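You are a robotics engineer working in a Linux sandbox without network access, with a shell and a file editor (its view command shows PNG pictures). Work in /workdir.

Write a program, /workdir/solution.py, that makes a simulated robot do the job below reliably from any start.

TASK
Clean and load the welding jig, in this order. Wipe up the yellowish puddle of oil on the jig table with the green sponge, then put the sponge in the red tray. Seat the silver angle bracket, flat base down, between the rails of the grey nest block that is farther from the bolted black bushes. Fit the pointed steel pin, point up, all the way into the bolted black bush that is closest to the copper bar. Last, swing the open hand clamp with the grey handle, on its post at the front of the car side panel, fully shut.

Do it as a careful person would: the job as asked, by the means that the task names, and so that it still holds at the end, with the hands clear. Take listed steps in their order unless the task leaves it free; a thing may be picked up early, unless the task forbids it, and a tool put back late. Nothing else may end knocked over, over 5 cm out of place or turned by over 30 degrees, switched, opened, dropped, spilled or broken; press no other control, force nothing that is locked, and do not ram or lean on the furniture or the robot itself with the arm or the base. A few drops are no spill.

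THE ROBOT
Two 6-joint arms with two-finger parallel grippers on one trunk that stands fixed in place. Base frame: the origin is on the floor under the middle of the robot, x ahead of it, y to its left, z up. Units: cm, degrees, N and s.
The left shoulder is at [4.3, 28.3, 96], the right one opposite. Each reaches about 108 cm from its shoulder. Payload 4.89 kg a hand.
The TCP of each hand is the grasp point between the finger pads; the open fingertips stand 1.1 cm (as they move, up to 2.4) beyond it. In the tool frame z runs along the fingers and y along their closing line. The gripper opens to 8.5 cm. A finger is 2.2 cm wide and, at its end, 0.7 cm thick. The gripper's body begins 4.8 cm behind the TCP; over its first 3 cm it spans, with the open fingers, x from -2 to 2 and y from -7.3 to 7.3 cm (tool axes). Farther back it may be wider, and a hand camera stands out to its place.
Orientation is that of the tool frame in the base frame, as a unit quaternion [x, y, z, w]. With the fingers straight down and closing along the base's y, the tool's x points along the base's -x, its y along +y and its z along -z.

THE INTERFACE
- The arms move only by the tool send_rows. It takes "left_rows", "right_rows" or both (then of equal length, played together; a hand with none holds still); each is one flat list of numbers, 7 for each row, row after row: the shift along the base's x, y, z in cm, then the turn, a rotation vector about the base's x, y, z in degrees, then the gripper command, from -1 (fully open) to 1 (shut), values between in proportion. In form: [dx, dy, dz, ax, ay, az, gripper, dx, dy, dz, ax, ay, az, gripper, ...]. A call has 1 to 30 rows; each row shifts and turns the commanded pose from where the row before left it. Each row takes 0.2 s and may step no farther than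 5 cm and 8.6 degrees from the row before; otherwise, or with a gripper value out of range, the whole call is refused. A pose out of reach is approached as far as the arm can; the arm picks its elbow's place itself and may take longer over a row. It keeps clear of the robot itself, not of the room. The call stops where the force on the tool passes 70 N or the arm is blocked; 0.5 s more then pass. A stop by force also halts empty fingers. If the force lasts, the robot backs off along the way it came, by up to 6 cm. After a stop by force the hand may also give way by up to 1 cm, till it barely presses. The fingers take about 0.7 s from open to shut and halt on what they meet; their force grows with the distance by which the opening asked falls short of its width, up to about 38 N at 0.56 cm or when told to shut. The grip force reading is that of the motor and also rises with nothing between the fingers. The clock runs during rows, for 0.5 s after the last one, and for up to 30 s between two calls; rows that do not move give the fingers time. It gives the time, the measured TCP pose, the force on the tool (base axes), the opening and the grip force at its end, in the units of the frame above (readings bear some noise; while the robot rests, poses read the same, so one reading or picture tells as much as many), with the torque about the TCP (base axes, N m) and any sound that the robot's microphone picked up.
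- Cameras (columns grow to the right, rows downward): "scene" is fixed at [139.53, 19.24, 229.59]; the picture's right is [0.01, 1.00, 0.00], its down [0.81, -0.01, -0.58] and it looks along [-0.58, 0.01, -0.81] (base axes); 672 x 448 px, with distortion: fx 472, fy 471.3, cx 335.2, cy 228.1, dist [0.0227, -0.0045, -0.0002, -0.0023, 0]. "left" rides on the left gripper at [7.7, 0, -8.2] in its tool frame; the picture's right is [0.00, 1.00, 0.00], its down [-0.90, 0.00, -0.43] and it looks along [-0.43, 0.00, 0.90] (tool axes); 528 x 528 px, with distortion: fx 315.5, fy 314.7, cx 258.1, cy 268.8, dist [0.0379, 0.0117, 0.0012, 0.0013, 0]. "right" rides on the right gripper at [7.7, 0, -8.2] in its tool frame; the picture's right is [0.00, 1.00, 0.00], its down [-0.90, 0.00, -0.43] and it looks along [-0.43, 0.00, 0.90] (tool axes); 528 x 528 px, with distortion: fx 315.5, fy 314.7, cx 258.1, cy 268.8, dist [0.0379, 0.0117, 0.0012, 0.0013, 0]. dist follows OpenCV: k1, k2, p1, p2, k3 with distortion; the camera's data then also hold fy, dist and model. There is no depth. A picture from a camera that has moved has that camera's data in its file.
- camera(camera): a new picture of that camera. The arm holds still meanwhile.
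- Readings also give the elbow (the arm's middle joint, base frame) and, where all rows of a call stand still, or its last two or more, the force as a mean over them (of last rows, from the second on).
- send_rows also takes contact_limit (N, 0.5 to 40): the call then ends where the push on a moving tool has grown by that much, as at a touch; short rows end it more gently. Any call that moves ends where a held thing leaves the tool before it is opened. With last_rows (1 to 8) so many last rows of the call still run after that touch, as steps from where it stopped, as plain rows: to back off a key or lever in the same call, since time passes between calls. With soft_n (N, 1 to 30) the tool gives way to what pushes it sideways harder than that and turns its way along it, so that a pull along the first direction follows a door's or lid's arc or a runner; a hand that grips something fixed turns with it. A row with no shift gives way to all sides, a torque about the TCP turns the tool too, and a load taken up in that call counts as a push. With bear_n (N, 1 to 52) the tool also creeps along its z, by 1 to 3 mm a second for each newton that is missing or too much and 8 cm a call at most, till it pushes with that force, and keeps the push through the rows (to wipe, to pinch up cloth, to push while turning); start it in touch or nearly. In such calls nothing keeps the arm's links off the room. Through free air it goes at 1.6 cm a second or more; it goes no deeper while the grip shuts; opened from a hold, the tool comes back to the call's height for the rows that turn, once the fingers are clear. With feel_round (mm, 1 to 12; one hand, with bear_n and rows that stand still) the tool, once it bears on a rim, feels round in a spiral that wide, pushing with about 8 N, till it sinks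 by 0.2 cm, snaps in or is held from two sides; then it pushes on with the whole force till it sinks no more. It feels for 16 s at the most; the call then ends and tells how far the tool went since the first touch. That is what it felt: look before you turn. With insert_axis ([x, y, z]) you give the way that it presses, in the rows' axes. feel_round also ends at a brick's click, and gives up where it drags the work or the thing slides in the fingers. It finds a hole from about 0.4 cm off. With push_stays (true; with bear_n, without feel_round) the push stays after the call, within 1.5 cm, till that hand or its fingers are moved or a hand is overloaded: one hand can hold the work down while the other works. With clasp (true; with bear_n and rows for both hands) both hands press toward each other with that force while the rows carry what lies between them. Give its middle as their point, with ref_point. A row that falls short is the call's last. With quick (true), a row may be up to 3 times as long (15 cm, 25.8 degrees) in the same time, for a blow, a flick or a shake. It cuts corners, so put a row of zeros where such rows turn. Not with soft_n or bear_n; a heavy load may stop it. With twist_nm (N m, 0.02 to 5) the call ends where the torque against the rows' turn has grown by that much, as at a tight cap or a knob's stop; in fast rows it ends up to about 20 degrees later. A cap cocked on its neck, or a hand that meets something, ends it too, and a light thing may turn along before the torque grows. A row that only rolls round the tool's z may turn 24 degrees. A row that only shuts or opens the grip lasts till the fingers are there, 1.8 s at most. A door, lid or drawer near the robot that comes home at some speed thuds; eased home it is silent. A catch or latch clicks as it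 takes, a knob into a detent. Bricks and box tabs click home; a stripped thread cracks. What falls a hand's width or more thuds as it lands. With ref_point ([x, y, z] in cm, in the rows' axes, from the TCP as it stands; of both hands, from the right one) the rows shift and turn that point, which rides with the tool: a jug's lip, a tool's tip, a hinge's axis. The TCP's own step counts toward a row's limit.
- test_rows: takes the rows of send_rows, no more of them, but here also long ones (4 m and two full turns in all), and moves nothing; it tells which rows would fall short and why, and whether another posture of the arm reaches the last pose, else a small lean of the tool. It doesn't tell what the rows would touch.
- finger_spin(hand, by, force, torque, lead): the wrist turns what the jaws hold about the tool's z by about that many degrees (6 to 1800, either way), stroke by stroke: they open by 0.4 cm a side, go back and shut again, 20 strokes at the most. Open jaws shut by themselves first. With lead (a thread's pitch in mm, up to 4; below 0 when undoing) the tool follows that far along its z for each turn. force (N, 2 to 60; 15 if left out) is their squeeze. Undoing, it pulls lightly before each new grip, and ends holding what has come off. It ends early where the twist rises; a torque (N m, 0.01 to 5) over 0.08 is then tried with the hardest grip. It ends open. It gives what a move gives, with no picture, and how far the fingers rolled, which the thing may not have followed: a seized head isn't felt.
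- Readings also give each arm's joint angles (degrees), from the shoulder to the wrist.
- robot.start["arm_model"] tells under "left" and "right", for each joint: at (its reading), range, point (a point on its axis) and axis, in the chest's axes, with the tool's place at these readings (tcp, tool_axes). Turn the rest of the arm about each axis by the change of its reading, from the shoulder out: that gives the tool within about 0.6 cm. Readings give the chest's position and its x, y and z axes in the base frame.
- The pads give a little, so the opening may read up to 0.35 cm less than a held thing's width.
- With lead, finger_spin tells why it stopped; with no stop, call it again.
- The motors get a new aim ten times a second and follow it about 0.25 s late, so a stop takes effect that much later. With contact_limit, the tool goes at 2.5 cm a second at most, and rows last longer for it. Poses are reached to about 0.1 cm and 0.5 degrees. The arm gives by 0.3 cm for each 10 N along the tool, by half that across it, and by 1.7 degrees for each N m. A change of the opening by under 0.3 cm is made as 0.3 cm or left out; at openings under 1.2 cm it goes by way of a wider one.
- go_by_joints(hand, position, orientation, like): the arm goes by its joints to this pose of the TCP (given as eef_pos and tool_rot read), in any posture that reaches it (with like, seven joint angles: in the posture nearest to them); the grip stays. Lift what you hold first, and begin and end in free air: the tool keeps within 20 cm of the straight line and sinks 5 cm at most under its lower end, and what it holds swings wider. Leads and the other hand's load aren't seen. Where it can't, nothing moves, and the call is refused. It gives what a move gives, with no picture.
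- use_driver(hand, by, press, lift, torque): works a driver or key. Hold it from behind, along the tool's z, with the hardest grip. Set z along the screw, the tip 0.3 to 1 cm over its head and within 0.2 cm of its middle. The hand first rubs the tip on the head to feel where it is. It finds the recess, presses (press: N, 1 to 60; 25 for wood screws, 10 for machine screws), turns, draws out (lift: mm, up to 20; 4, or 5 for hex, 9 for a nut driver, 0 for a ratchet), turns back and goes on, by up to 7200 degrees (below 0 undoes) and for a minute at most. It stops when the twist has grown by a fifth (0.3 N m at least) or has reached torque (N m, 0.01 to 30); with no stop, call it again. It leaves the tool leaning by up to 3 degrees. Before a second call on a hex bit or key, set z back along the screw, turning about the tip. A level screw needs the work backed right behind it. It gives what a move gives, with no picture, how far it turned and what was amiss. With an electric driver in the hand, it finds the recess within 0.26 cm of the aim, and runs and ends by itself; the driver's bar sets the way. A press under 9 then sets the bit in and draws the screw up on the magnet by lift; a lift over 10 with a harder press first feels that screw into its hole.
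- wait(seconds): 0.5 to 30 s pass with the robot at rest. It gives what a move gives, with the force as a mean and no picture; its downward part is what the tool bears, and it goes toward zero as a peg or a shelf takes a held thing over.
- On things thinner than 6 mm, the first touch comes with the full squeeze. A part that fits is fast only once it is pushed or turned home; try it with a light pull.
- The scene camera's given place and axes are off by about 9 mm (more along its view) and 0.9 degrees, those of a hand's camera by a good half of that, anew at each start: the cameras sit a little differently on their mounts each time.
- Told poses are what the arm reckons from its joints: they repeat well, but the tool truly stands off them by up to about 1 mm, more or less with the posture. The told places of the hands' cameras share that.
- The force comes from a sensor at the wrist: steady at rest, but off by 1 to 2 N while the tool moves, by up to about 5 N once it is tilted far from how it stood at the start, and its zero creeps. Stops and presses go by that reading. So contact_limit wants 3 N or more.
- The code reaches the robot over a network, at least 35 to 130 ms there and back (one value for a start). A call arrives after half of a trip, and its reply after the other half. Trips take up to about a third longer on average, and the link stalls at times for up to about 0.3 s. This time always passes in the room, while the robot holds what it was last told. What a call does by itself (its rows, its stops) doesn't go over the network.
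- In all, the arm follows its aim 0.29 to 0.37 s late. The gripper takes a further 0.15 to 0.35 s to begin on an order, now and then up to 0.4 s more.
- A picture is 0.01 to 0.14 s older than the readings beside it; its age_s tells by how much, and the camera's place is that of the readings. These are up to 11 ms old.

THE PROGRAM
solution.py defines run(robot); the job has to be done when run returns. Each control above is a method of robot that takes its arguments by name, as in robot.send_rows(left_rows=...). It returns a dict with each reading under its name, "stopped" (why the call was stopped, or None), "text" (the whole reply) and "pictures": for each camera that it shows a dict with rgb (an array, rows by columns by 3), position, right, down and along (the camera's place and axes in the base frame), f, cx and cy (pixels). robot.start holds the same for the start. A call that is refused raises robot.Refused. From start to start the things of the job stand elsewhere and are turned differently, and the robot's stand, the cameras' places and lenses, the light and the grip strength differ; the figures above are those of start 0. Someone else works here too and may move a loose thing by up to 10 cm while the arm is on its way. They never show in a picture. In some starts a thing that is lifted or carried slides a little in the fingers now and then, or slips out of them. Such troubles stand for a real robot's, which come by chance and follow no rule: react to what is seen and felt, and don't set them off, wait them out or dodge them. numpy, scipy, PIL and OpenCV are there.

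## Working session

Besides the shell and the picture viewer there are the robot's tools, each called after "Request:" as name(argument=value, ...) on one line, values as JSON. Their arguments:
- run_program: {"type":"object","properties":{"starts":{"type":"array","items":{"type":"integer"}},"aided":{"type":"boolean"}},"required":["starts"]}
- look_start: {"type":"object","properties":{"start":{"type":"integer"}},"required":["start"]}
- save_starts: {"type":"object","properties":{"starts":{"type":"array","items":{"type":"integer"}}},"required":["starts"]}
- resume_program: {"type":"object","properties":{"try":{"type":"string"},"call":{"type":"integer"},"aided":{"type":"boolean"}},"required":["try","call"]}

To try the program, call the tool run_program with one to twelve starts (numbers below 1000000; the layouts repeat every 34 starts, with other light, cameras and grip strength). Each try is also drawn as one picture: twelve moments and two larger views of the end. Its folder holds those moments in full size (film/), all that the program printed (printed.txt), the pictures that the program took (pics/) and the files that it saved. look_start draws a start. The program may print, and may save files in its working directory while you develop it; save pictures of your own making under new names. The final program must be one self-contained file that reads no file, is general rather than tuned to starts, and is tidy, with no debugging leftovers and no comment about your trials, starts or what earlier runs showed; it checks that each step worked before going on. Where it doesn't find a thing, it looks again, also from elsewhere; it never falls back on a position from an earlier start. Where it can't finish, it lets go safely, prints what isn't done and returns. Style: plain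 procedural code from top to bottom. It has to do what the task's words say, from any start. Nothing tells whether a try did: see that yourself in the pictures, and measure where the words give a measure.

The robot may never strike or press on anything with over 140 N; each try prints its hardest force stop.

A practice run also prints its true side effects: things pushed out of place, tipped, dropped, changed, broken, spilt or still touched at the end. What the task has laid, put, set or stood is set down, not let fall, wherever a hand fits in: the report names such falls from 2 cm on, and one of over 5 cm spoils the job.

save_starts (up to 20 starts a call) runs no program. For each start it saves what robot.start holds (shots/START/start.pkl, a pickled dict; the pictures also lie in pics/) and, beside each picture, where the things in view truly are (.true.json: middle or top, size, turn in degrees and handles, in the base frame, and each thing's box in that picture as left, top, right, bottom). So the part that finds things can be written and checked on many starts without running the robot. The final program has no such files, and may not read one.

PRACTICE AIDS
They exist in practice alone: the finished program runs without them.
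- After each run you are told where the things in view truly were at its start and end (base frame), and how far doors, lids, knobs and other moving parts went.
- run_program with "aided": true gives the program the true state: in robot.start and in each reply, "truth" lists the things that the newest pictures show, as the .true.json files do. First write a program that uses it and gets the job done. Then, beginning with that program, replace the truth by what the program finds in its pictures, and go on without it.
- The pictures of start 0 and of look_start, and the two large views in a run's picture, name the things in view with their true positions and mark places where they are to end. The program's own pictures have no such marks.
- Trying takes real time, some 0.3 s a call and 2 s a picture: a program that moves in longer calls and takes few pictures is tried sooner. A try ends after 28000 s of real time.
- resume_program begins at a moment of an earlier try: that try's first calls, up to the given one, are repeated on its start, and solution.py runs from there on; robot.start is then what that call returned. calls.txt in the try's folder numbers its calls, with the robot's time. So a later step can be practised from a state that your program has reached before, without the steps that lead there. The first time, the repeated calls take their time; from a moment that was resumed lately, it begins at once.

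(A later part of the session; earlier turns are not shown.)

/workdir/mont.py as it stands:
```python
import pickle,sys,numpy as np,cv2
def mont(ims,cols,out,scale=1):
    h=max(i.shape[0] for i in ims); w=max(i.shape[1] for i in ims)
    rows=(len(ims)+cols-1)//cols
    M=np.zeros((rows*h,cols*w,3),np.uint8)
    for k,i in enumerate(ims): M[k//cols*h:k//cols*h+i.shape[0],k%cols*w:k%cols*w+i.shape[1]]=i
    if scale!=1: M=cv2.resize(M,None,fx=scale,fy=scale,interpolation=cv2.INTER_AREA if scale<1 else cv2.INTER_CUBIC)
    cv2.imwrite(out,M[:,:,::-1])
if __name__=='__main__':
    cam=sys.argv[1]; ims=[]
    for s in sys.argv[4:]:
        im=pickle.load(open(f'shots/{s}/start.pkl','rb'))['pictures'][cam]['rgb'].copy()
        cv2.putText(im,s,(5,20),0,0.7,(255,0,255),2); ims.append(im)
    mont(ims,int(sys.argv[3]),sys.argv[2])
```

```bash
cd /workdir && cat src/30_arm.py src/40_survey.py
```

```text
# ---------------------------------------------------------------- the arms' reach

def read_arm(start, hand):
    """The six moving joints of an arm in the base frame, from the robot's own model."""
    model = start["arm_model"][hand]
    chest, axes = np.array(start["chest position"]), np.array(start["chest axes"])
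    moving = [k for k, (low, high) in enumerate(model["range"]) if high > low]
    return dict(moving=moving, at=np.array(model["at"])[moving], limits=np.array(model["range"])[moving],
                points=np.array(model["point"])[moving] @ axes + chest,
                axes=np.array([unit(model["axis"][k]) for k in moving]) @ axes,
                tool=(np.array(model["tcp"]) @ axes + chest,
                      Rotation.from_matrix((np.array(model["tool_axes"]) @ axes).T).as_matrix()))


def arm_chain(hand, joints):
    """Tool pose, joint places and joint axes at these joint angles."""
    arm = state["arms"][hand]
    moved, points, axes = (np.zeros(3), np.eye(3)), [], []
    for point, axis, change in zip(arm["points"], arm["axes"], joints - arm["at"]):
        points.append(moved[0] + moved[1] @ point)
        axes.append(moved[1] @ axis)
        rotation = turn(axis * change)
        moved = compose(moved, (point - rotation @ point, rotation))
    return compose(moved, arm["tool"]), np.array(points), np.array(axes)


def solve_arm(hand, pose, joints):
    """Joint angles near the given ones that reach pose, with the joints' places; None if there are none."""
    for _ in range(15):
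        tool, points, axes = arm_chain(hand, joints)
        error = np.r_[pose[0] - tool[0], 20 * cv2.Rodrigues(pose[1] @ tool[1].T)[0].ravel()]
        if np.linalg.norm(error) < 0.1:
            return joints, points
        rates = np.c_[np.cross(axes, tool[0] - points), 20 * axes]
        step = np.degrees(np.linalg.solve(rates @ rates.T + 0.5 * np.eye(6), rates @ error))
        joints = joints + step * min(1, 20 / np.abs(step).max())
    return None


def joint_ease(hand, joints):
    """Degrees to the nearest joint limit, to the stretched elbow or to the straight wrist."""
    limits = state["arms"][hand]["limits"]
    return min((joints - limits[:, 0]).min(), (limits[:, 1] - joints).min(), joints[2] - 12,
               abs(wrap(joints[4], 180)) - 10)


def gap_to(obstacles, points):
    """Distance (a lower bound) from each point to the nearest of the placed models."""
    gaps = np.full(len(points), 99.0)
    for model, (place, axes) in obstacles:
        local = (points - place) @ axes
        for faces in model["hulls"]:
            gaps = np.minimum(gaps, (local @ faces[:, :3].T + faces[:, 3]).max(axis=1))
    return gaps


def room_gap(pose, joint_places):
    """Least distance from the arm's links and the hand to the table, the posts and the car panel."""
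    wrist, camera = pose[0] - 12 * pose[1][:, 2], pose[0] + pose[1] @ CAMERA_ON_TOOL
    forearm = np.linspace(joint_places[2], joint_places[3], 5)
    points = np.vstack([forearm, joint_places[4:], joint_places[5] - 10 * pose[1][:, 2], wrist, camera])
    radii = np.r_[np.full(len(points) - 2, 6.0), 4.5, 2.5]
    return min((points[:, 2] - state["table"] - radii).min(), (gap_to(state["room"], points) - radii).min())


def between(start, goal, step=4.0, other_way=False):
    """Poses along the straight line to goal, with the tool's lean and its spin blended separately."""
    leans, spins = [], []
    for _, axes in (start, goal):
        lean = swing(-Z, axes[:, 2])
        leans.append(turn_vector(lean))
        spins.append(heading((lean.T @ axes @ FINGERS_DOWN)[:, 0]))
    spin = wrap(spins[1] - spins[0])
    spin -= 360 * np.sign(spin) * other_way
    count = int(max(np.linalg.norm(goal[0] - start[0]) / step,
                    (abs(spin) + np.linalg.norm(leans[1] - leans[0])) / 7.5)) + 1
    return [(start[0] + (goal[0] - start[0]) * share,
             turn(leans[0] + (leans[1] - leans[0]) * share) @ turn((spins[0] + spin * share) * Z) @ FINGERS_DOWN)
            for share in np.arange(1, count + 1) / count]


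def follow(hand, poses, joints):
    """The arm's least ease along these poses (below zero: it cannot go there) and its last joint angles."""
    ease = 99.0
    for pose in poses:
        solved = solve_arm(hand, pose, joints)
        if solved is None:
            return -99.0, joints
        joints = solved[0]
        here = min(joint_ease(hand, joints), 8 * room_gap(pose, solved[1]))
        ease = min(ease, here)
        if here < -5:
            break
    return ease, joints


def plan(hand, stops, step=4.0):
    """A path from where the hand is through the stops, with its ease at and after the first stop."""
    pose, joints, path, least = state["aims"][hand], joint_angles(hand), [], 99.0
    for number, stop in enumerate(stops):
        for other_way in (False, True):
            leg = between(pose, stop, step, other_way)
            ease, reached = follow(hand, leg, joints)
            if ease > -5 or angle_between(pose[1][:, 0], stop[1][:, 0]) < 5:
                break
        if number == 0 and ease > -5:
            ease = follow(hand, [stop], reached)[0]
        pose, joints, path, least = stop, reached, path + leg, min(least, ease)
        if least < 0:
            break
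    return path, least


def rows_along(hand, path):
    rows = []
    for before, after in zip([state["aims"][hand]] + path, path):
        rows += [*(after[0] - before[0]), *turn_vector(after[1] @ before[1].T), state["grips"][hand]]
    return {hand + "_rows": [float(value) for value in rows]}


def robot_allows(hand, path):
    """Ask the robot whether the arm keeps clear of its own body along a path."""
    picks = np.unique(np.linspace(0, len(path) - 1, 30).round().astype(int))
    try:
        return "fall short" not in state["robot"].test_rows(**rows_along(hand, [path[k] for k in picks]))["text"]
    except state["robot"].Refused:
        return False


def easiest(hand, options, enough=15):
    """Of several lists of stops, in order of liking, the first that is easy for the arm, else the easiest."""
    harder = []
    for stops in options:
        path, ease = plan(hand, stops, 8.0)
        if ease >= enough and robot_allows(hand, path):
            return stops
        if 0 < ease < enough:
            harder.append((ease, stops, path))
    for _, stops, path in sorted(harder, key=lambda option: -option[0]):
        if robot_allows(hand, path):
            return stops
    return None


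# ---------------------------------------------------------------- moving

def note(reply):
    state["readings"].update(reply)
    state["heard"] += [line for line in reply["text"].splitlines() if line.startswith("heard")]
    return reply


def tool_pose(hand):
    readings = state["readings"]
    return np.array(readings[hand + "_eef_pos"]), Rotation.from_quat(readings[hand + "_tool_rot"]).as_matrix()


def joint_angles(hand):
    return np.array(state["readings"][hand + "_joint angles"])[state["arms"][hand]["moving"]]


def opening(hand):
    return state["readings"][hand + "_gripper_width"]


def tool_force(hand):
    return np.array(state["readings"][hand + "_contact_force"])


def send(hand, path, **options):
    """Play a list of poses; returns why the hand stopped on the way, or None."""
    for first in range(0, len(path), 30):
        part, start = path[first:first + 30], state["aims"][hand]
        reply = note(state["robot"].send_rows(**rows_along(hand, part), **options))
        stopped = reply["stopped"] or ("out of reach" if "out of reach" in reply["text"] else None)
        measured, state["aims"][hand] = tool_pose(hand), part[-1]
        if stopped and "row's line" in stopped and np.allclose(start[1], part[-1][1], atol=1e-3):
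            line = unit(part[-1][0] - start[0])
            state["aims"][hand] = shifted(start, line * (line @ (measured[0] - start[0])))
        elif stopped or "bear_n" in options or "soft_n" in options:
            state["aims"][hand] = measured
        if stopped:
            return stopped
    return None


def move(hand, goal, step=3.0, **options):
    """A short straight move; returns why the hand stopped on the way, or None."""
    return send(hand, between(state["aims"][hand], goal, step), **options)


def travel(hand, *stops, step=4.0):
    """A free move through the stops, which has to be within reach and has to arrive."""
    path, ease = plan(hand, stops, step)
    if ease < -5:
        raise Trouble("a place is out of the arm's reach")
    stopped = send(hand, path)
    if stopped:
        raise Trouble(f"the {hand} hand did not arrive: {stopped}")


def set_opening(hand, width):
    state["grips"][hand] = float(np.clip(1 - 2 * width / FULL_OPENING, -1, 1))
    send(hand, [state["aims"][hand]])


def view_of(name, picture):
    view = make_view(name, picture)
    if name in state["arms"]:
        cover_gripper(view, tool_pose(name), opening(name))
    return view


def look(name):
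    """A new picture, with the parts that the gripper hides marked."""
    return view_of(name, state["robot"].camera(camera=name)["pictures"][name])


def looking_pose(target, axes, distance, ahead=-12.0):
    """Tool pose that shows target from this distance, ahead degrees below the middle of the picture."""
    angle = np.radians(CAMERA_TILT + ahead)
    return target - axes @ (CAMERA_ON_TOOL + distance * np.array([-np.sin(angle), 0, np.cos(angle)])), axes


def outward(hand, point):
    """Heading from the arm's foot to a point."""
    return heading(point - state["arms"][hand]["points"][0])


def rise(hand, height):
    here = state["aims"][hand]
    if here[0][2] < height - 0.1:
        move(hand, (at_height(here[0], height), here[1]))


def look_at(hand, target, distance, yaw, lean=0, ahead=-12.0):
    """Take a picture of target from the reachable pose that is nearest to this yaw and lean."""
    rise(hand, state["table"] + CRUISING_HEIGHT - 2)
    options = []
    for more, twist in sorted(itertools.product((0, 15, 30, 45), (0, 25, -25, 50, -50)), key=lambda o: o[0] + abs(o[1])):
        pose = looking_pose(target, tool_turn(yaw + twist, lean + more, outward(hand, target)), distance, ahead)
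        options.append([(at_height(pose[0], max(pose[0][2], state["table"] + CRUISING_HEIGHT)), pose[1])])
    stops = easiest(hand, options, 8)
    if stops is None:
        raise Trouble("no reachable place to look from")
    travel(hand, *stops)
    return look(hand)


# ---------------------------------------------------------------- the survey

def first_look(start):
    """Rough places of the sponge and the tray, from the pictures of all cameras."""
    views = [view_of(name, picture) for name, picture in start["pictures"].items()]
    for hand, twist in ((None, 0), ("right", 0), ("left", 0), ("right", 45), ("left", -45), ("right", -90), ("left", 90)):
        if hand:
            place, axes = state["aims"][hand]
            travel(hand, (place + Z * (twist == 0), turn(twist * Z) @ axes))
            views += [look(hand)] + [look("scene")] * (twist == 0)
        sponge, tray = spot_in_space(views, "green", 62), spot_in_space(views, "red", 210)
        if sponge is not None and tray is not None and abs(sponge[2] - tray[2]) < 10:
            return sponge, tray
    raise Trouble("the sponge and the tray are not in sight")


def overview(hand, ends, back):
    """Pictures from high above the front strip of the table, between two of its places."""
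    return [look_at(hand, at_height(place + 12 * direction(back), state["table"]), 46, back, 0, -10) for place in ends]


def blue_dots(view):
    """Pixels of the small blue dots, to a fraction of a pixel."""
    dots = []
    redness = tints(view)[..., 0]
    for blob in blobs(view, "cyan", 3):
        if blob["whole"] and blob["area"] < 900:
            patch = cv2.circle(np.zeros(redness.shape, np.uint8), blob["middle"].round().astype(int).tolist(),
                               int(np.sqrt(blob["area"]) + 3), 1, -1) > 0
            depth = np.clip((np.percentile(redness[patch], 70) - redness[patch]) / np.ptp(redness[patch]) - 0.25, 0, 0.4)
            dots.append(np.average(np.argwhere(patch), axis=0, weights=depth + 1e-9)[::-1])
    return dots


def find_nests(views):
    """Both nest blocks, by the blue dots in their pockets."""
    points = []
    for first, second in itertools.combinations(views, 2):
        for a, b in itertools.product(blue_dots(first), blue_dots(second)):
            point, miss = meeting_point([(first, a), (second, b)])
            if miss < 1.0 and abs(point[2] - state["table"] - NEST_HEIGHT) < 8 \
                    and all(np.linalg.norm(point - other) > 8 for other in points):
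                points.append(point)
    return points


def calibrate(hand, views, dots):
    """Find the error of the hand camera's mount, and the dots' true places, from many views of the dots."""
    sightings = [(view, k, pixel) for view in views for pixel in blue_dots(view) for k, dot in enumerate(dots)
                 if np.linalg.norm(on_level(view, pixel, dot[2])[0] - dot) < 4]

    def misfit(values):
        places = values[6:].reshape(-1, 3)
        errors = [(project(view, places[k], values[:6]) - pixel) * np.linalg.norm(places[k] - view["told"][0])
                  / view["focal"][0] / 0.04 for view, k, pixel in sightings]
        return np.r_[np.ravel(errors), values[:6] / 0.5, (places[0, 2] - places[1, 2]) / 0.05]

    result = least_squares(misfit, np.r_[state["mounts"][hand], np.ravel(dots)], loss="soft_l1", f_scale=2)
    state["mounts"][hand] = result.x[:6]
    dots = result.x[6:].reshape(-1, 3)
    state["table"] = dots[:, 2].mean() - NEST_HEIGHT - 0.05
    return dots, len(sightings), np.median(np.abs(result.fun)) * 0.04


def away_from_robot(a, b):
    """Heading, square to the line through two places, that leads away from the robot."""
    square = np.cross(b - a, Z)
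    return heading(square * np.sign(square @ a))


def fit_nest(dot, views):
    near = [view for view in views if in_sight(view, dot)[0]]
    guesses = [(dot - 0.05 * Z, turn(yaw * Z)) for yaw in range(0, 180, 6)]
    return search(NEST, guesses, near, (0, 0, 0), 0.4, ON_TABLE, keep=3)[0]


def find_copper(views):
    for view in views:
        for blob in blobs(view, "copper", 200):
            centre, yaw, length, width = lay_patch(view, blob, state["table"] + 2.5)
            if blob["whole"] and 12 < length < 20 and 3.5 < width < 9:
                return fit(COPPER, (at_height(centre, state["table"]), turn(yaw * Z)), [view], ON_TABLE, (9, 6, 3))[0]
    return None


def find_bushes(views):
    """The black bushes that are bolted to the table, found among the dark patches."""
    places, bushes = [], []
    for view in views:
        dark = cv2.distanceTransform(cv2.morphologyEx(colour_mask(view, "black"), cv2.MORPH_CLOSE, np.ones((3, 3))),
                                     cv2.DIST_L2, 5)
        for pixel in np.argwhere((dark > 5) & (dark == cv2.dilate(dark, np.ones((15, 15))))):
            place = on_level(view, pixel[::-1], state["table"] + 2)[0]
            distance = np.linalg.norm(place - view["told"][0])
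            if distance < 75 and 1.3 < dark[tuple(pixel)] * distance / view["focal"][0] < 3.0 \
                    and all(np.linalg.norm(place - other) > 2.5 for other in places):
                places.append(place)
    for place in places:
        near = sorted([view for view in views if in_sight(view, place)[0]],
                      key=lambda view: np.linalg.norm(place - view["told"][0]))[:3]
        guesses = [(at_height(place, state["table"]), turn(yaw * Z)) for yaw in range(0, 180, 15)]
        pose, score = search(BUSH, guesses, near, (2, 2, 0), 0.25, ON_TABLE, keep=3)[0]
        trace("bush", pose[0], score)
        if score > 0.45 and all(np.linalg.norm(pose[0] - other[0]) > 3 for other in bushes):
            bushes.append(pose)
    return bushes


def survey(start):
    """Find the fixed parts of the jig and calibrate the camera of the hand that works on the table."""
    sponge, tray = first_look(start)
    state["table"] = sponge[2] - 2
    hand = min(state["arms"], key=lambda name: np.linalg.norm(state["arms"][name]["points"][0] - sponge))
    back, along = away_from_robot(sponge, tray), unit(flat(sponge - tray))
    views = overview(hand, [(sponge + tray) / 2, sponge + 8 * along], back)
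    dots = find_nests(views)
    for place in (sponge - 10 * along, sponge + 22 * along, tray):
        if len(dots) < 2:
            views += overview(hand, [place], back)
            dots = find_nests(views)
    if len(dots) != 2:
        raise Trouble("the two nest blocks were not found")

    state["table"] = np.mean(dots, axis=0)[2] - NEST_HEIGHT
    back = away_from_robot(*dots)
    dots.sort(key=lambda dot: np.linalg.norm(dot - state["arms"][hand]["points"][0]))
    state["room"] = [(BACK_OF_JIG, (at_height(dots[0], state["table"]), turn((back - 90) * Z)))]
    close = [look_at(hand, dots[k], distance, back + twist, lean, ahead) for k, distance, twist, lean, ahead in (
        (1, 24, 0, 25, -20), (1, 23, -80, 0, -10), (0, 24, -150, 20, 0), (0, 22, 0, 35, -5), (0, 24, 60, 0, -22))]
    dots, count, error = calibrate(hand, views + close, dots)
    trace("calibration", state["mounts"][hand], dots.ravel(), count, error)
    if count < 6 or error > 0.1:
        raise Trouble("the hand camera could not be calibrated")
    state["back"] = away_from_robot(*dots)
    nests = [fit_nest(dot, close)[0] for dot in dots]

    views += close
    middle, along = dots.mean(axis=0), unit(dots[1] - dots[0])
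    copper, bushes = find_copper(views), find_bushes(views)
    for place in (middle, dots[1] + 16 * along, dots[0] - 16 * along, dots[1] + 30 * along):
        if copper is None or len(bushes) < 2:
            views.append(look_at(hand, at_height(place, state["table"]), 36, state["back"], 10))
            copper, bushes = find_copper(views), find_bushes(views)
    if copper is None or not bushes:
        raise Trouble("the copper bar or the bushes were not found")
    bushes.sort(key=lambda bush: np.linalg.norm(bush[0] - copper[0]))
    nests.sort(key=lambda nest: -min(np.linalg.norm(nest[0] - bush[0]) for bush in bushes))
    state["fixed"] = [(COPPER, copper)] + [(NEST, nest) for nest in nests] + [(BUSH, bush) for bush in bushes]
    state["strip"] = [at_height(middle - 20 * direction(state["back"]) + shift * along, state["table"])
                      for shift in (-32, 0, 28)]
    state["things"] = {"sponge": (sponge, np.eye(3)), "tray": (tray, np.eye(3))}
    for name in MODELS:
        pose = recognise(name, views[:2])
        trace("first", name, None if pose is None else (pose[0], heading(pose[1][:, 0])))
        if pose is not None:
            state["things"][name] = pose
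    return hand, nests[0], bushes[0], views[:2]
```

```bash
cd /workdir && cat src/50_find.py src/60_handle.py src/70_wipe.py
```

```text
# ---------------------------------------------------------------- finding the loose things

def neighbours(*but):
    """The placed models of all that is known to be on the table, but for the named things."""
    return state["fixed"] + [(MODELS[name], pose) for name, pose in state["things"].items() if name not in but]


def middle_of(model, pose):
    return pose[0] + pose[1] @ (model["corners"].min(axis=0) + model["corners"].max(axis=0)) / 2


def resting(model, axes, place, level):
    """The pose in which a model, turned like this, lies on a level with its middle over place."""
    origin = place - middle_of(model, (np.zeros(3), axes))
    return at_height(origin, level - (model["corners"] @ axes[2]).min()), axes


def ways_to_lie(name, fallen):
    """The turns in which the bracket or the pin can rest on the table."""
    if name == "pin":
        return [turn(yaw * Z) @ turn(97 * Y) for yaw in range(0, 360, 10)] if fallen else [np.eye(3)]
    tips = (-90, 146) if fallen else (0,)
    return [turn(yaw * Z) @ turn(tip * X) for tip in tips for yaw in range(0, 360, 10)]


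def free_standing(model, pose):
    """Whether a pose keeps the model out of the fixed parts."""
    inside = (model["corners"] + middle_of(model, (np.zeros(3), np.eye(3)))) / 2
    return gap_to(state["fixed"], inside @ pose[1].T + pose[0]).min() > 0


def recognise_by_colour(name, views):
    colour, top, least, most = {"sponge": ("green", 2.5, 25, 110), "tray": ("red", 3.0, 70, 330)}[name]
    model, results = MODELS[name], []
    for view in views:
        for blob in blobs(view, colour, 300)[:2]:
            centre, yaw, length, width = lay_patch(view, blob, state["table"] + top)
            if least < length * width < most:
                guesses = [(at_height(centre, state["table"]), turn((yaw + twist) * Z))
                           for twist in ((0,) if blob["whole"] else range(-90, 90, 10))]
                reach = 1.5 if blob["whole"] else 7
                results += search(model, guesses, [view], (reach, reach, 0), 0.5, ON_TABLE, keep=3)[:1]
    return max(results, key=lambda result: result[1], default=(None, 0))


def recognise_by_shape(name, views, fallen, around):
    model, results = MODELS[name], []
    tiles = grid(10, 10, 10, 0) + around if around is not None else \
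        grid(10, 60, 20, 0) @ turn((state["back"] - 90) * Z).T + state["strip"][1] + 3 * direction(state["back"])
    guesses = [[] for _ in views]
    for tile in tiles:
        probes = grid(4, 4, 4, 0) + at_height(tile, state["table"] + 2)
        merits = [in_sight(view, probes).sum() - np.linalg.norm(tile - view["told"][0]) / 30 for view in views]
        if max(merits) > 0:
            guesses[np.argmax(merits)] += [resting(model, axes, tile, state["table"]) for axes in ways_to_lie(name, fallen)]
    for view, poses in zip(views, guesses):
        for pose, _ in search(model, poses, [view], (6, 6, 0), 0.4, ON_TABLE, 8, lambda pose: free_standing(model, pose))[:3]:
            if looks_right(name, pose, view):
                results.append(fit(model, pose, views, ON_TABLE, (3, 2)))
    return max(results, key=lambda result: result[1], default=(None, 0))


def looks_right(name, pose, view):
    """The pin is dark steel all over; the bracket is bright."""
    inside = np.linspace(Z * 3.3, Z * 6, 8) if name == "pin" else grid(1, 3, 2, 0) + 0.25 * Z
    points = inside @ pose[1].T + pose[0]
    red, blue, bright = np.median(sample(tints(view), project(view, points)[None])[0], axis=0)
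    return abs(red) < 0.3 and abs(blue) < 0.2 and (-1.3 < bright < -0.15 if name == "pin" else bright > -0.9)


def recognise(name, views, around=None, fallen=False):
    """The pose of a loose thing in these views (near a place, or anywhere on the table), or None."""
    if name in ("sponge", "tray"):
        pose, score = recognise_by_colour(name, views)
    else:
        pose, score = recognise_by_shape(name, views, fallen, around)
    trace("recognise", name, fallen, None if pose is None else pose[0], round(score, 2))
    return pose if score > GOOD_FIT[name] else None


GOOD_FIT = {"sponge": 0.3, "tray": 0.2, "bracket": 0.38, "pin": 0.42}


def look_with(hand, held, *aim):
    """A picture of a place, with what the hand holds marked as hiding it."""
    view = look_at(hand, *aim)
    if held:
        cover(view, MODELS[held[0]]["corners"] @ compose(tool_pose(hand), held[1])[1].T
              + compose(tool_pose(hand), held[1])[0], 25)
    return view


def locate(hand, name, held=None):
    """Where a loose thing is now: look where it was last seen, then all over the table."""
    model, back = MODELS[name], state["back"]
    distance, lean, ahead = {"tray": (36, 10, -24), "pin": (24, 20, -12)}.get(name, (27, 0, -14))
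    for attempt in range(3):
        guess = state["things"].get(name) if attempt == 0 else None
        if guess is None:
            views = [look_with(hand, held, place + 3 * direction(back), 44, back + 20 * (attempt == 2), 0, -20)
                     for place in state["strip"]]
            guess = recognise(name, views) or recognise(name, views, fallen=True)
            if guess is None:
                continue
        views = [look_with(hand, held, middle_of(model, guess), distance, back + 35 * attempt, lean, ahead)]
        pose, score = fit(model, guess, views, ON_TABLE)
        trace("locate", name, pose[0], round(score, 2))
        if name in ("sponge", "tray") or score < GOOD_FIT[name] + 0.1 or not looks_right(name, pose, views[0]):
            pose = recognise(name, views, guess[0]) or recognise(name, views, guess[0], fallen=True)
        if pose is not None:
            state["things"][name] = pose
            return pose
    raise Trouble(f"the {name} was not found")


def still_there(hand, name, freedom=ON_TABLE):
    """Look from where the hand is whether a thing lies as last seen, and note its exact pose."""
    view, before = look(hand), state["things"][name]
    pose, score = fit(MODELS[name], before, [view], freedom, (9, 6, 4, 3, 2, 2))
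    trace("still", name, pose[0] - before[0], round(score, 2))
    if score < GOOD_FIT[name] or np.linalg.norm(pose[0] - before[0]) > 0.8:
        return False
    state["things"][name] = pose
    return True


# ---------------------------------------------------------------- picking up and carrying

def hand_gap(pose, width, obstacles):
    """Least distance from the fingers, the gripper's body and the camera to the obstacles."""
    tip, outer = fingertip_reach(width), width / 2 + 0.75
    points = np.vstack([box((-1.1, 0, 1.1), (-outer, -width / 2, width / 2, outer), (tip, tip - 1.2, tip - 2.4)),
                        box((-1.5, 1.5), (-outer - 0.8, outer + 0.8), (tip - 2.4, tip - 3.6)),
                        box((-2, 2), (-outer - 2.2, outer + 2.2), (tip - 4.8,)),
                        box((-3, 0, 3), (-7.3, -3.5, 0, 3.5, 7.3), (-6.5,)),
                        box((-2, 2), (-2.5, 2.5), (-2, 1.5)) + CAMERA_ON_TOOL]) @ pose[1].T + pose[0]
    return min(gap_to(obstacles, points).min(), points[:, 2].min() - state["table"])


def passing_height(name, start, goal, radius):
    """Height of the tallest thing that stands beside the straight way between two places."""
    way = np.linspace(at_height(start, state["table"] + 0.5), at_height(goal, state["table"] + 0.5), 40)
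    return max([state["table"]] + [(model["corners"] @ pose[1][2]).max() + pose[0][2] for model, pose in neighbours(name)
                                   if gap_to([(model, pose)], way).min() < radius])


def carrying_stops(name, grasp, start, goal, radius, clearance=1.2):
    """Tool poses that lift a thing from start, clear of its neighbours, and bring it over goal."""
    model = MODELS[name]
    level = passing_height(name, start[0], goal[0], radius) + clearance
    stops = []
    for pose in (start, goal):
        bottom = (model["corners"] @ pose[1][2]).min() + pose[0][2]
        stops.append(compose(shifted(pose, Z * max(level - bottom, 0)), invert(grasp)))
    return stops


def lower_to_touch(hand, goal, force, step=0.3):
    """Go down to goal unless something is touched first; returns whether it was."""
    return move(hand, goal, step, contact_limit=force) is not None


def let_go(hand, width, lift=0):
    """Open the fingers a little, and take the hand straight up and clear."""
    set_opening(hand, width)
    state["held"] = None
    rise(hand, max(state["table"] + CRUISING_HEIGHT - 2, state["aims"][hand][0][2] + lift))


def holds(hand, name):
    """Whether the fingers stand at the width of the thing and press on it."""
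    least, most = {"sponge": (1.5, 6.5), "bracket": (0.08, 0.7), "pin": (1.2, 2.8)}[name]
    force = state["readings"][hand + "_grasp_force"]
    return least < opening(hand) < most and force > (2.5 if name == "sponge" else 8)


def reach_for(hand, name, grips, width, hover, onward=lambda grip: []):
    """Bring the open fingers round a thing; returns False if it is no longer where it was seen.

    grips are the tool's possible poses in the thing's own frame, best first.
    """
    pose, others = state["things"][name], neighbours(name)
    options = []
    for grip in grips:
        grasp = compose(pose, grip)
        if min(hand_gap(shifted(grasp, lift * Z), width, others) for lift in (0, 1.5)) > 0.15:
            options.append([shifted(grasp, hover * Z), grasp] + onward(grip))
    stops = easiest(hand, options)
    if stops is None:
        raise Trouble(f"there is no room to take the {name}")
    grip = compose(invert(pose), stops[1])
    above = at_height(stops[0][0], max(stops[0][0][2], state["table"] + CRUISING_HEIGHT - 2)), stops[0][1]
    travel(hand, above)
    set_opening(hand, width)
    freedom = SLIDING if name == "pin" and pose[1][2, 2] > 0.99 else ON_TABLE
    if not still_there(hand, name, freedom):
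        return False
    grasp = compose(state["things"][name], grip)
    if move(hand, shifted(grasp, min(hover, above[0][2] - grasp[0][2]) * Z)) or lower_to_touch(hand, grasp, 5, 0.5):
        return False
    if not still_there(hand, name, freedom):
        return False
    grasp = compose(state["things"][name], grip)
    if np.linalg.norm(flat(grasp[0] - tool_pose(hand)[0])) > 0.15:
        move(hand, grasp)
    return True


def in_hand(hand, name, grasp, view, others=()):
    """The held thing's pose in the tool's frame, measured anew, or None if it is not seen in the fingers."""
    tool, model = tool_pose(hand), MODELS[name]
    pose, score = fit(model, compose(tool, grasp), [view], ANY_WAY, (6, 4, 3, 2, 2), others)
    if score < 0.5:
        guesses = [compose(compose(tool, (Z, turn(angle * Y))), shifted(grasp, -Z)) for angle in range(-30, 31, 4)]
        shifts = grid(0.15, 1.5, 0, 1.5) @ tool[1].T
        hits = []
        for guess in guesses:
            scores = scan(model, guess, [view], shifts, 0.15)
            hits.append((scores.max(), shifted(guess, shifts[scores.argmax()])))
        tries = [fit(model, guess, [view], ANY_WAY) for _, guess in sorted(hits, key=lambda hit: -hit[0])[:4]]
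        pose, score = max(tries + [(pose, score)], key=lambda result: result[1])
    new = compose(invert(tool), pose)
    trace("in hand", name, round(score, 2), new[0] - grasp[0], turn_vector(new[1] @ grasp[1].T))
    return new if score > 0.3 else None


# ---------------------------------------------------------------- step 1: the oil and the sponge

def oil_in(view, centre, reach):
    """Table places (0.2 cm apart) within reach of centre that look yellowish, and the share of them in sight."""
    steps = np.arange(-reach, reach, 0.2)
    places = np.dstack([*np.meshgrid(centre[0] + steps, centre[1] + steps), np.full((len(steps),) * 2, state["table"])])
    pixels = project(view, places)
    red, blue, bright = np.moveaxis(tints(view), 2, 0)
    coloured = (np.abs(red) > 0.3) | (red / 2 - blue > 0.55) | (bright < -0.6)
    usable = view["clear"] * (cv2.dilate(coloured.astype(np.uint8), np.ones((7, 7))) == 0)
    seen = sample(usable.astype(np.float32), pixels) > 0.99
    if seen.mean() < 0.02:
        return np.zeros((0, 3)), places, seen
    yellow = cv2.GaussianBlur(sample(red / 2 - blue, pixels), (0, 0), 1.0)
    yellow -= np.median(yellow[seen])
    count, labels, stats, _ = cv2.connectedComponentsWithStats((seen & (yellow > 0.075)).astype(np.uint8))
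    patches = [k for k in range(1, count) if stats[k, cv2.CC_STAT_AREA] >= 4 and yellow[labels == k].max() > 0.11]
    return [places[labels == k] for k in sorted(patches, key=lambda k: -stats[k, cv2.CC_STAT_AREA])], places, seen


def find_puddle(hand, views):
    for attempt in range(3):
        patches = [patch for view in views for patch in oil_in(view, on_level(view, view["centre"] - (0, 70), state["table"])[0], 28)[0]
                   if 4 < len(patch) * 0.04 < 150 and np.ptp(patch, axis=0).max() < 18]
        if patches:
            return max(patches, key=len)
        views = [look_at(hand, place, 40, state["back"] + 30 * attempt, 15 * attempt, -15) for place in state["strip"]]
    raise Trouble("the puddle of oil was not found")


def take_sponge(hand):
    """Pick the sponge up by its long sides; returns its pose in the tool's frame."""
    for _ in range(4):
        pose = locate(hand, "sponge")
        yaws = sorted((0, 180), key=lambda yaw: abs(wrap(heading(pose[1][:, 0]) + yaw - outward(hand, pose[0]) + 20)))
        grips = [(3.3 * Z, tool_turn(yaw)) for yaw in yaws]
        if reach_for(hand, "sponge", grips, 8.0, 5.0):
            set_opening(hand, 4.2)
            grasp = compose(invert(tool_pose(hand)), state["things"]["sponge"])
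            state["held"] = hand, "sponge"
            move(hand, shifted(state["aims"][hand], 2 * Z), 1.0)
            if holds(hand, "sponge"):
                return grasp
        let_go(hand, 8.0)
    raise Trouble("the sponge could not be picked up")


def plan_stroke(hand, oil, grasp):
    """The straight stroke that passes over the most oil and keeps clear of everything else."""
    others, options = neighbours("sponge"), []
    rim = SPONGE["corners"][SPONGE["corners"][:, 2] == 0][::2] + 0.5 * Z
    rim = np.vstack([rim, grid(1.5, 4.5, 3, 0) + 0.5 * Z, box((-1.1, 1.1), (-3.6, 3.6), (1.5,))])
    now = heading(compose(state["aims"][hand], grasp)[1][:, 0])
    for twist, sideways, run_up in itertools.product(range(-90, 90, 15), (True, False), (4.5, 2.5, 1.0)):
        axes = turn((now + twist) * Z)
        way, across = (axes[:, 1], axes[:, 0]) if sideways else (axes[:, 0], axes[:, 1])
        half = 3.6 if sideways else 2.2
        low, high = (oil @ across).min(), (oil @ across).max()
        lanes = np.array([(low + high) / 2]) + (np.array([0, -1.5, 1.5]) if high - low < 2 * half else
                                                np.array([-1, 1]) * ((high - low) / 2 - half + 0.5))
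        for lane in lanes:
            covered = np.abs(oil @ across - lane) <= half
            if not covered.any():
                continue
            ends = [at_height(lane * across + end * way, state["table"])
                    for end in ((oil[covered] @ way).min() - run_up, (oil[covered] @ way).max() + run_up)]
            swept = (np.linspace(*ends, 8)[:, None] + rim @ axes.T).reshape(-1, 3)
            if gap_to(others, swept).min() > 1.2:
                cost = -covered.mean() - 0.03 * run_up + abs(twist) / 900 + 0.02 * abs(lane - (low + high) / 2)
                options.append((cost, [compose((end, axes), invert(grasp)) for end in ends]))
    options = [[shifted(a, 6 * Z), a, b, shifted(b, 6 * Z)] for _, (a, b) in sorted(options, key=lambda o: o[0])[:25]]
    return easiest(hand, options)


def wipe_once(hand, stops):
    """Press the sponge down at one end of the stroke and rub it to the other end and back."""
    _, start, end, _ = stops
    travel(hand, (at_height(start[0], state["table"] + CRUISING_HEIGHT), start[1]), shifted(start, 1.5 * Z), step=3.0)
    lower_to_touch(hand, shifted(start, -1.0 * Z), 4, 0.4)
    for goal in (end, start):
        here = state["aims"][hand]
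        send(hand, between(here, (at_height(goal[0], here[0][2]), goal[1]), 1.0), bear_n=7)
    move(hand, shifted(state["aims"][hand], 3 * Z), 1.0)


def wipe_oil(hand, puddle):
    """Wipe until no oil is seen; returns the held sponge's pose in the tool's frame."""
    centre, grasp, strokes = puddle.mean(axis=0), None, 0
    for _ in range(9):
        grasp = grasp or take_sponge(hand)
        try:
            yaw = heading(-state["aims"][hand][1][:, 0])
            view = look_with(hand, ("sponge", grasp), centre, 26, yaw, 0, -25)
            patches, places, seen = oil_in(view, centre, 12)
            patches = [patch for patch in patches if np.linalg.norm(patch[:, None] - puddle[::5], axis=2).min() < 6]
            trace("oil", [round(len(patch) * 0.04, 1) for patch in patches], in_sight(view, puddle).mean())
            if not holds(hand, "sponge"):
                raise Trouble("the sponge slipped out")
            if strokes and not patches:
                return grasp
            stops = plan_stroke(hand, np.vstack(patches) if patches else puddle, grasp)
            if stops is None:
                raise Trouble("there is no room to wipe")
            wipe_once(hand, stops)
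            strokes += 1
        except Trouble:
            if holds(hand, "sponge"):
                raise
            state["things"]["sponge"], grasp = compose(tool_pose(hand), grasp), None
            let_go(hand, 8.0)
    raise Trouble("some oil is left")


def sponge_in_tray(hand):
    view = look_at(hand, state["things"]["tray"][0], 32, state["back"], 0, -14)
    tray = recognise("tray", [view])
    green = [lay_patch(view, blob, state["table"] + 3.2) for blob in blobs(view, "green", 300)[:1]]
    if tray is None or not green:
        return False
    centre, yaw, length, width = green[0]
    state["things"].update(tray=tray, sponge=(at_height(centre, state["table"] + TRAY_FLOOR), turn(yaw * Z)))
    corners = (box((-length / 2, length / 2), (-width / 2, width / 2), (0,)) @ turn(yaw * Z).T + centre - tray[0]) @ tray[1]
    trace("sponge in tray", np.abs(corners).max(axis=0))
    return np.all(np.abs(corners[:, :2]) < (10, 5))


def stow_sponge(hand, grasp):
    for _ in range(4):
        grasp = grasp or take_sponge(hand)
        try:
            tray = locate(hand, "tray", ("sponge", grasp))
            goals = [compose(compose(tray, (TRAY_FLOOR * Z, turn(yaw * Z))), invert(grasp)) for yaw in (0, 180)]
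            goals.sort(key=lambda goal: angle_between(goal[1][:, 0], state["aims"][hand][1][:, 0]))
            stops = easiest(hand, [[shifted(goal, 9 * Z), goal] for goal in goals])
            if stops is None:
                raise Trouble("the tray is out of reach")
            travel(hand, stops[0], shifted(stops[1], 4 * Z), step=3.0)
            view = look(hand)
            cover(view, SPONGE["corners"] @ compose(tool_pose(hand), grasp)[1].T + compose(tool_pose(hand), grasp)[0], 25)
            pose, score = fit(TRAY, tray, [view], ON_TABLE, (9, 6, 4, 3))
            trace("tray before", pose[0] - tray[0], score)
            if score < GOOD_FIT["tray"] or np.linalg.norm(pose[0] - tray[0]) > 0.8:
                continue
            lower_to_touch(hand, shifted(stops[1], -0.8 * Z), 3.5, 0.4)
            trace("sponge down", tool_pose(hand)[0] - stops[1][0])
        except Trouble:
            if holds(hand, "sponge"):
                raise
        state["things"]["sponge"], grasp = compose(tool_pose(hand), grasp), None
        let_go(hand, 6.6)
        if sponge_in_tray(hand):
            return
    raise Trouble("the sponge is not in the tray")
```

```bash
cd /workdir && cat src/75_parts.py src/90_run.py dev/rec.py dv.py dvv.py
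```

```text
# ---------------------------------------------------------------- step 2: the bracket

def wall_grips(pose, hand):
    """Tool poses, in the bracket's frame, that pinch the middle of its upright wall from above."""
    yaws = sorted((0, 180), key=lambda yaw: abs(wrap(heading(pose[1][:, 0]) + yaw - outward(hand, pose[0]) + 20)))
    grips = []
    for lean, yaw in itertools.product((0, -15, 15, -28, 28), yaws):
        axes = tool_turn(yaw, lean)
        lowest = 1.75 + 1.1 * abs(np.sin(np.radians(lean)))
        grips.append((np.array([0, 2.375, lowest]) - axes[:, 2] * fingertip_reach(0.3), axes))
    return grips


def seat_for(nest, bracket):
    """The bracket's pose in the nest that takes the smaller turn."""
    return max([compose(nest, (np.zeros(3), turn(yaw * Z))) for yaw in (0, 180)],
               key=lambda seat: seat[1][:, 0] @ bracket[1][:, 0])


def lower_bracket(hand, nest, grasp):
    """Line the held bracket up with the pocket by sight and lower it; returns whether it reached the floor."""
    nudges = [(0, 0), (0, 0), (0.08, 0), (-0.08, 0), (0, 0.08), (0, -0.08), (0.1, 0.1), (-0.1, -0.1), (0.1, -0.1), (-0.1, 0.1)]
    for nudge in nudges:
        for _ in range(4):
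            view = look(hand)
            grasp = in_hand(hand, "bracket", grasp, view) if holds(hand, "bracket") else None
            if grasp is None:
                return False
            bracket = state["things"]["bracket"] = compose(tool_pose(hand), grasp)
            seen, score = fit(NEST, nest, [view], ON_TABLE, (4, 3, 2, 2), [(BRACKET, bracket)])
            trace("nest", round(score, 2), (seen[0] - nest[0]) @ nest[1], turn_vector(seen[1] @ nest[1].T))
            seat = seat_for(seen if score > 0.3 else nest, bracket)
            wanted = compose(seat, (np.array([*nudge, RAIL_HEIGHT + 0.45]), np.eye(3)))
            miss, twist = wanted[0] - bracket[0], turn_vector(wanted[1] @ bracket[1].T)
            trace("miss", miss @ nest[1], twist @ nest[1])
            if np.linalg.norm(flat(miss)) < 0.045 and abs(twist[2]) < 0.35 and np.linalg.norm(twist) < 1.2:
                break
            move(hand, compose(compose(wanted, invert(bracket)), state["aims"][hand]), 1.0)
            bracket = compose(tool_pose(hand), grasp)
        above = state["aims"][hand]
        lower_to_touch(hand, shifted(above, Z * (nest[0][2] - bracket[0][2] - 0.5)), 4, 0.25)
        state["things"]["bracket"] = compose(tool_pose(hand), grasp)
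        trace("bracket down", nudge, state["things"]["bracket"][0][2] - nest[0][2])
        if state["things"]["bracket"][0][2] - nest[0][2] < 0.4:
            return True
        move(hand, above, 1.0)
    return False


def bracket_seated(hand, nest):
    views = [look_at(hand, nest[0], 22, state["back"] + twist, lean) for twist, lean in ((-50, 0), (0, 30))]
    guess = state["things"]["bracket"]
    pose, score = max([fit(BRACKET, start, views, ANY_WAY, others=[(NEST, nest)]) for start in (guess, seat_for(nest, guess))],
                      key=lambda result: result[1])
    offset = (pose[0] - nest[0]) @ nest[1]
    trace("seated", round(score, 2), offset, angle_between(pose[1][:, 2], Z))
    if score > GOOD_FIT["bracket"]:
        state["things"]["bracket"] = pose
    return score > GOOD_FIT["bracket"] and np.abs(offset).max() < 0.3 and angle_between(pose[1][:, 2], Z) < 3


def seat_bracket(hand, nest):
    for _ in range(5):
        pose = locate(hand, "bracket")
        seat = seat_for(nest, pose)

        def onward(grip):
            return carrying_stops("bracket", invert(grip), pose, seat, 7) + [compose(seat, grip)]

        if not reach_for(hand, "bracket", wall_grips(pose, hand), 2.6, 3.5, onward):
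            let_go(hand, 2.6)
            continue
        set_opening(hand, 0)
        state["held"] = hand, "bracket"
        pose, score = fit(BRACKET, state["things"]["bracket"], [look(hand)], ON_TABLE)
        trace("gripped", pose[0], score)
        grasp = compose(invert(tool_pose(hand)), pose)
        try:
            if holds(hand, "bracket"):
                travel(hand, *carrying_stops("bracket", grasp, pose, seat, 7), step=2.0)
                lower_bracket(hand, nest, grasp)
        except Trouble:
            if holds(hand, "bracket"):
                raise
        let_go(hand, 2.2)
        if bracket_seated(hand, nest):
            return
    raise Trouble("the bracket is not seated")


# ---------------------------------------------------------------- step 3: the pin

def pin_grips(pose, hand):
    """Tool poses, in the upright pin's frame, that lean over it with the camera looking down its axis."""
    grips = []
    for lean, twist in itertools.product((40, 48), (35, -35, 60, -60, 90, -90, 125, -125)):
        toward = outward(hand, pose[0]) + twist
        axes = swing(Z, pose[1][:, 2]) @ tool_turn(toward + 180, lean, toward)
        grips.append(compose(invert(pose), (pose[0] + 5.7 * pose[1][:, 2] - axes[:, 2], axes)))
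    return grips


def upright_over(place, pin, twist=0):
    return place, turn(twist * Z) @ swing(pin[1][:, 2], Z) @ pin[1]


def lower_pin(hand, bush, grasp):
    """Line the held pin up with the bush by sight and push it home; returns whether it got there."""
    nudges = [(0, 0), (0, 0)] + [0.08 * direction(angle)[:2] for angle in range(0, 360, 90)] \
        + [0.15 * direction(angle)[:2] for angle in range(45, 405, 60)]
    for nudge in nudges:
        for _ in range(4):
            grasp = in_hand(hand, "pin", grasp, look(hand)) if holds(hand, "pin") else None
            if grasp is None:
                return False
            pin = state["things"]["pin"] = compose(tool_pose(hand), grasp)
            wanted = upright_over(bush[0] + np.array([*nudge, BUSH_HEIGHT + 0.7]), pin)
            miss, tilt = wanted[0] - pin[0], angle_between(pin[1][:, 2], Z)
            trace("miss", miss, tilt)
            if np.linalg.norm(flat(miss)) < 0.04 and tilt < 1.0:
                break
            move(hand, compose(compose(wanted, invert(pin)), state["aims"][hand]), 1.0)
            pin = compose(tool_pose(hand), grasp)
        above = state["aims"][hand]
        lower_to_touch(hand, shifted(above, Z * (bush[0][2] + 2.0 - pin[0][2])), 3.5, 0.25)
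        height = compose(tool_pose(hand), grasp)[0][2] - bush[0][2]
        trace("pin down", nudge, height)
        if height < 2.4:
            lower_to_touch(hand, shifted(above, Z * (bush[0][2] - 0.4 - pin[0][2])), 10, 0.3)
            state["things"]["pin"] = compose(tool_pose(hand), grasp)
            trace("pin home", state["things"]["pin"][0][2] - bush[0][2])
            return True
        move(hand, above, 1.0)
    return False


def pin_fitted(hand, bush):
    views = [look_at(hand, bush[0] + 4 * Z, 20, state["back"] + twist, lean) for twist, lean in ((-70, 30), (0, 30))]
    guess = state["things"]["pin"]
    pose, score = max([fit(PIN, start, views, ANY_WAY, others=[(BUSH, bush)]) for start in (guess, upright_over(bush[0], guess))],
                      key=lambda result: result[1])
    trace("fitted", round(score, 2), pose[0] - bush[0], angle_between(pose[1][:, 2], Z))
    if score > GOOD_FIT["pin"]:
        state["things"]["pin"] = pose
    return score > GOOD_FIT["pin"] and abs(pose[0][2] - bush[0][2]) < 0.25 and np.linalg.norm(pose[0] - bush[0]) < 0.5


def fit_pin(hand, bush):
    for _ in range(5):
        pose = locate(hand, "pin")

        def onward(grip):
            stops = carrying_stops("pin", invert(grip), pose, (bush[0], pose[1]), 3.5)
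            return stops + [compose((bush[0], pose[1]), grip)]

        if not reach_for(hand, "pin", pin_grips(pose, hand), 4.5, 5.0, onward):
            let_go(hand, 4.5)
            continue
        set_opening(hand, 2.3)
        set_opening(hand, 0)
        state["held"] = hand, "pin"
        pose = state["things"]["pin"]
        grasp = compose(invert(tool_pose(hand)), pose)
        try:
            if holds(hand, "pin"):
                goal = bush[0], pose[1]
                lifted, over = carrying_stops("pin", grasp, pose, goal, 3.5)
                short = shifted(over, -5 * unit(flat(over[1][:, 2])))
                travel(hand, lifted, short, step=2.0)
                view = look(hand)
                seen, score = fit(BUSH, bush, [view], SLIDING, (8, 5, 3, 2, 2), [(PIN, compose(tool_pose(hand), grasp))])
                trace("bush", round(score, 2), seen[0] - bush[0])
                travel(hand, over, step=2.0)
                lower_pin(hand, seen if score > 0.4 else bush, grasp)
        except Trouble:
            if holds(hand, "pin"):
                raise
        let_go(hand, 3.6, 6)
        if pin_fitted(hand, bush):
            return
    raise Trouble("the pin is not in the bush")


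def trace(*words):
    pass


def run(robot):
    start = robot.start
    state.clear()
    state.update(robot=robot, readings=dict(start), heard=[], room=[], table=0.0, things={}, fixed=[], held=None,
                 arms={hand: read_arm(start, hand) for hand in ("left", "right")},
                 mounts={name: np.zeros(6) for name in ("left", "right", "scene")},
                 grips={"left": -1.0, "right": -1.0})
    state["aims"] = {hand: tool_pose(hand) for hand in state["arms"]}
    hand, nest, bush, views = survey(start)
    puddle = find_puddle(hand, views)
    trace("puddle", puddle.mean(axis=0), len(puddle) * 0.04)
    stow_sponge(hand, wipe_oil(hand, puddle))
    seat_bracket(hand, nest)
    fit_pin(hand, bush)
    set_opening(hand, 8.5)
    V = direction(state["back"]); U = np.cross(V, Z)
    pv = nest[0] - 28 * U + 11 * V + 43.5 * Z
    look_at(hand, state["strip"][1], 44, state["back"])
    for off, h in ((12 * U - 14 * V, 62), (-2 * U - 26 * V, 68)):
        try:
            eye = at_height(nest[0] + off, state["table"] + h)
            d = pv + 5 * Z - eye
            axes = tool_turn(heading(d), angle_between(d, -Z) - 15)
            stops = easiest(hand, [[(eye - axes @ CAMERA_ON_TOOL, axes)]])
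            if stops: travel(hand, *stops); look(hand)
            else: trace("no clamp view")
        except Trouble as e: trace(e)

import pickle as _pk, time as _tm, traceback as _tb
np.set_printoptions(precision=2,suppress=True,linewidth=170)
_run=run; _out=[]
def trace(*w): _out.append('[%d] '%(len(state['robot'].log)-1)+' '.join(str(np.round(x,2)) if isinstance(x,(float,np.floating)) else str(x) for x in w))
class _Rec:
    def __init__(s,robot): s._r=robot; s.start=robot.start; s.Refused=robot.Refused; s.log=[('start',{},s._strip(robot.start))]; s.tr={}
    def _strip(s,r): return {**r,'pictures':{k:{a:b for a,b in p.items() if a!='rgb'} for k,p in r.get('pictures',{}).items()}} if isinstance(r,dict) else r
    def __getattr__(s,n):
        def f(**k):
            r=getattr(s._r,n)(**k); s.log.append((n,k,s._strip(r)))
            if n!='test_rows' and r.get('stopped') and 'as much as was asked' not in r['stopped']: trace('STOP:',r['stopped'])
            for l in r.get('text','').splitlines():
                if n!='test_rows' and not l.startswith(('left_','right_','chest','clock','right joints','left joints','taken','stopped')): trace('TEXT:',l)
                if n=='test_rows' and 'short' in l: trace('test:',l[:130])
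            for t in r.get('truth',[]):
                if 'centre' in t and 'clamp' not in t['name']:
                    c=np.array(t['centre']); o=s.tr.get(t['name'])
                    if o is not None and np.linalg.norm(c-o)>.5 and not (state.get('held') and state['held'][1] in t['name']): trace('TRUTH moved',t['name'],o,c,t.get('yaw'),t.get('tilt'))
                    s.tr[t['name']]=c
            return r
        return f
def run(robot):
    r=_Rec(robot); t=_tm.process_time(); end='ok'
    try: _run(r)
    except Exception as e: _out.append(_tb.format_exc()); end='EXC '+repr(e)
    _pk.dump(r.log,open('log.pkl','wb')); open('out.txt','w').write('\n'.join(_out)+'\n')
    _pk.dump({k:v for k,v in state.items() if k not in('robot','readings','fixed','room')}|{'fixedposes':[p for m,p in state['fixed']]},open('state.pkl','wb'))
    print(end,'cpu',round(_tm.process_time()-t))
# offline helpers
import pickle,glob,sys,time,json
from mont import mont
def use(*names):
    g=sys._getframe(1).f_globals
    for n in names:
        for f in glob.glob(f'/workdir/src/{n}*.py'): exec(compile(open(f).read(),f,'exec'),g); exec(compile(open(f).read(),f,'exec'),globals()) if False else None
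np.set_printoptions(precision=2,suppress=True,linewidth=170)
state['mounts']={k:np.zeros(6) for k in('left','right','scene')}
def tool_of(view):
    a=np.radians(25.5); C=np.array([[0,1,0],[-np.cos(a),0,-np.sin(a)],[-np.sin(a),0,np.cos(a)]]).T
    R=view['told'][1]@C.T; return view['told'][0]-R@CAMERA_ON_TOOL,R
def oldviews(d,openings={}):
    out=[]
    for i,f in enumerate(sorted(glob.glob(f'{d}/snap*.pkl'))):
        r=pickle.load(open(f,'rb')); v=make_view(r['cam'],r['pictures'][r['cam']]); v['truth']=r.get('truth')
        if r['cam']!='scene': cover_gripper(v,tool_of(v),openings.get(i,8.53))
        out.append(v)
    return out
def show(view,items,centre,half,size=500,txt='',mask=True):
    u,v=project(view,centre); k=size/(2*half)
    M=np.array([[k,0,size/2-k*u],[0,k,size/2-k*v]]); rgb=255*(view['rgb']/255)**.75
    if mask: rgb=rgb+(view['clear']==0)[...,None]*np.array([35,0,0])
    im=cv2.warpAffine(np.clip(rgb,0,255).astype(np.uint8),M,(size,size),flags=cv2.INTER_CUBIC)
    for model,pose in items:
        _,px,_,_=outline(model,pose,view)
        for q in px@M[:,:2].T+M[:,2]: cv2.circle(im,(int(q[0]*16),int(q[1]*16)),14,(255,0,0),-1,cv2.LINE_AA,4)
    cv2.putText(im,txt,(5,20),0,0.6,(255,0,255),2); return im
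def runviews(d):
    log=pickle.load(open(f'{d}/log.pkl','rb')); out=[]; rd={}; state['arms']={'left':0,'right':0}; state['readings']=rd
    files=sorted(glob.glob(f'{d}/pics/*.png')); files=[f for f in files if not f.split('/')[-1].startswith('000')]; k=0
    for i,(n,kw,r) in enumerate(log):
        if n=='test_rows': continue
        rd.update(r)
        for c,p in r['pictures'].items():
            if i==0: f=f'{d}/pics/000_{c}.png'
            else: f=files[k]; k+=1; assert f.endswith(c+'.png')
            v=view_of(c,dict(p,rgb=cv2.imread(f)[:,:,::-1])); v['truth']={t['name']:t for t in r.get('truth',[])}; v['call']=i; v['file']=f
            if c!='scene': v['tool']=tool_pose(c); v['opening']=opening(c)
            out.append(v)
    return out
```

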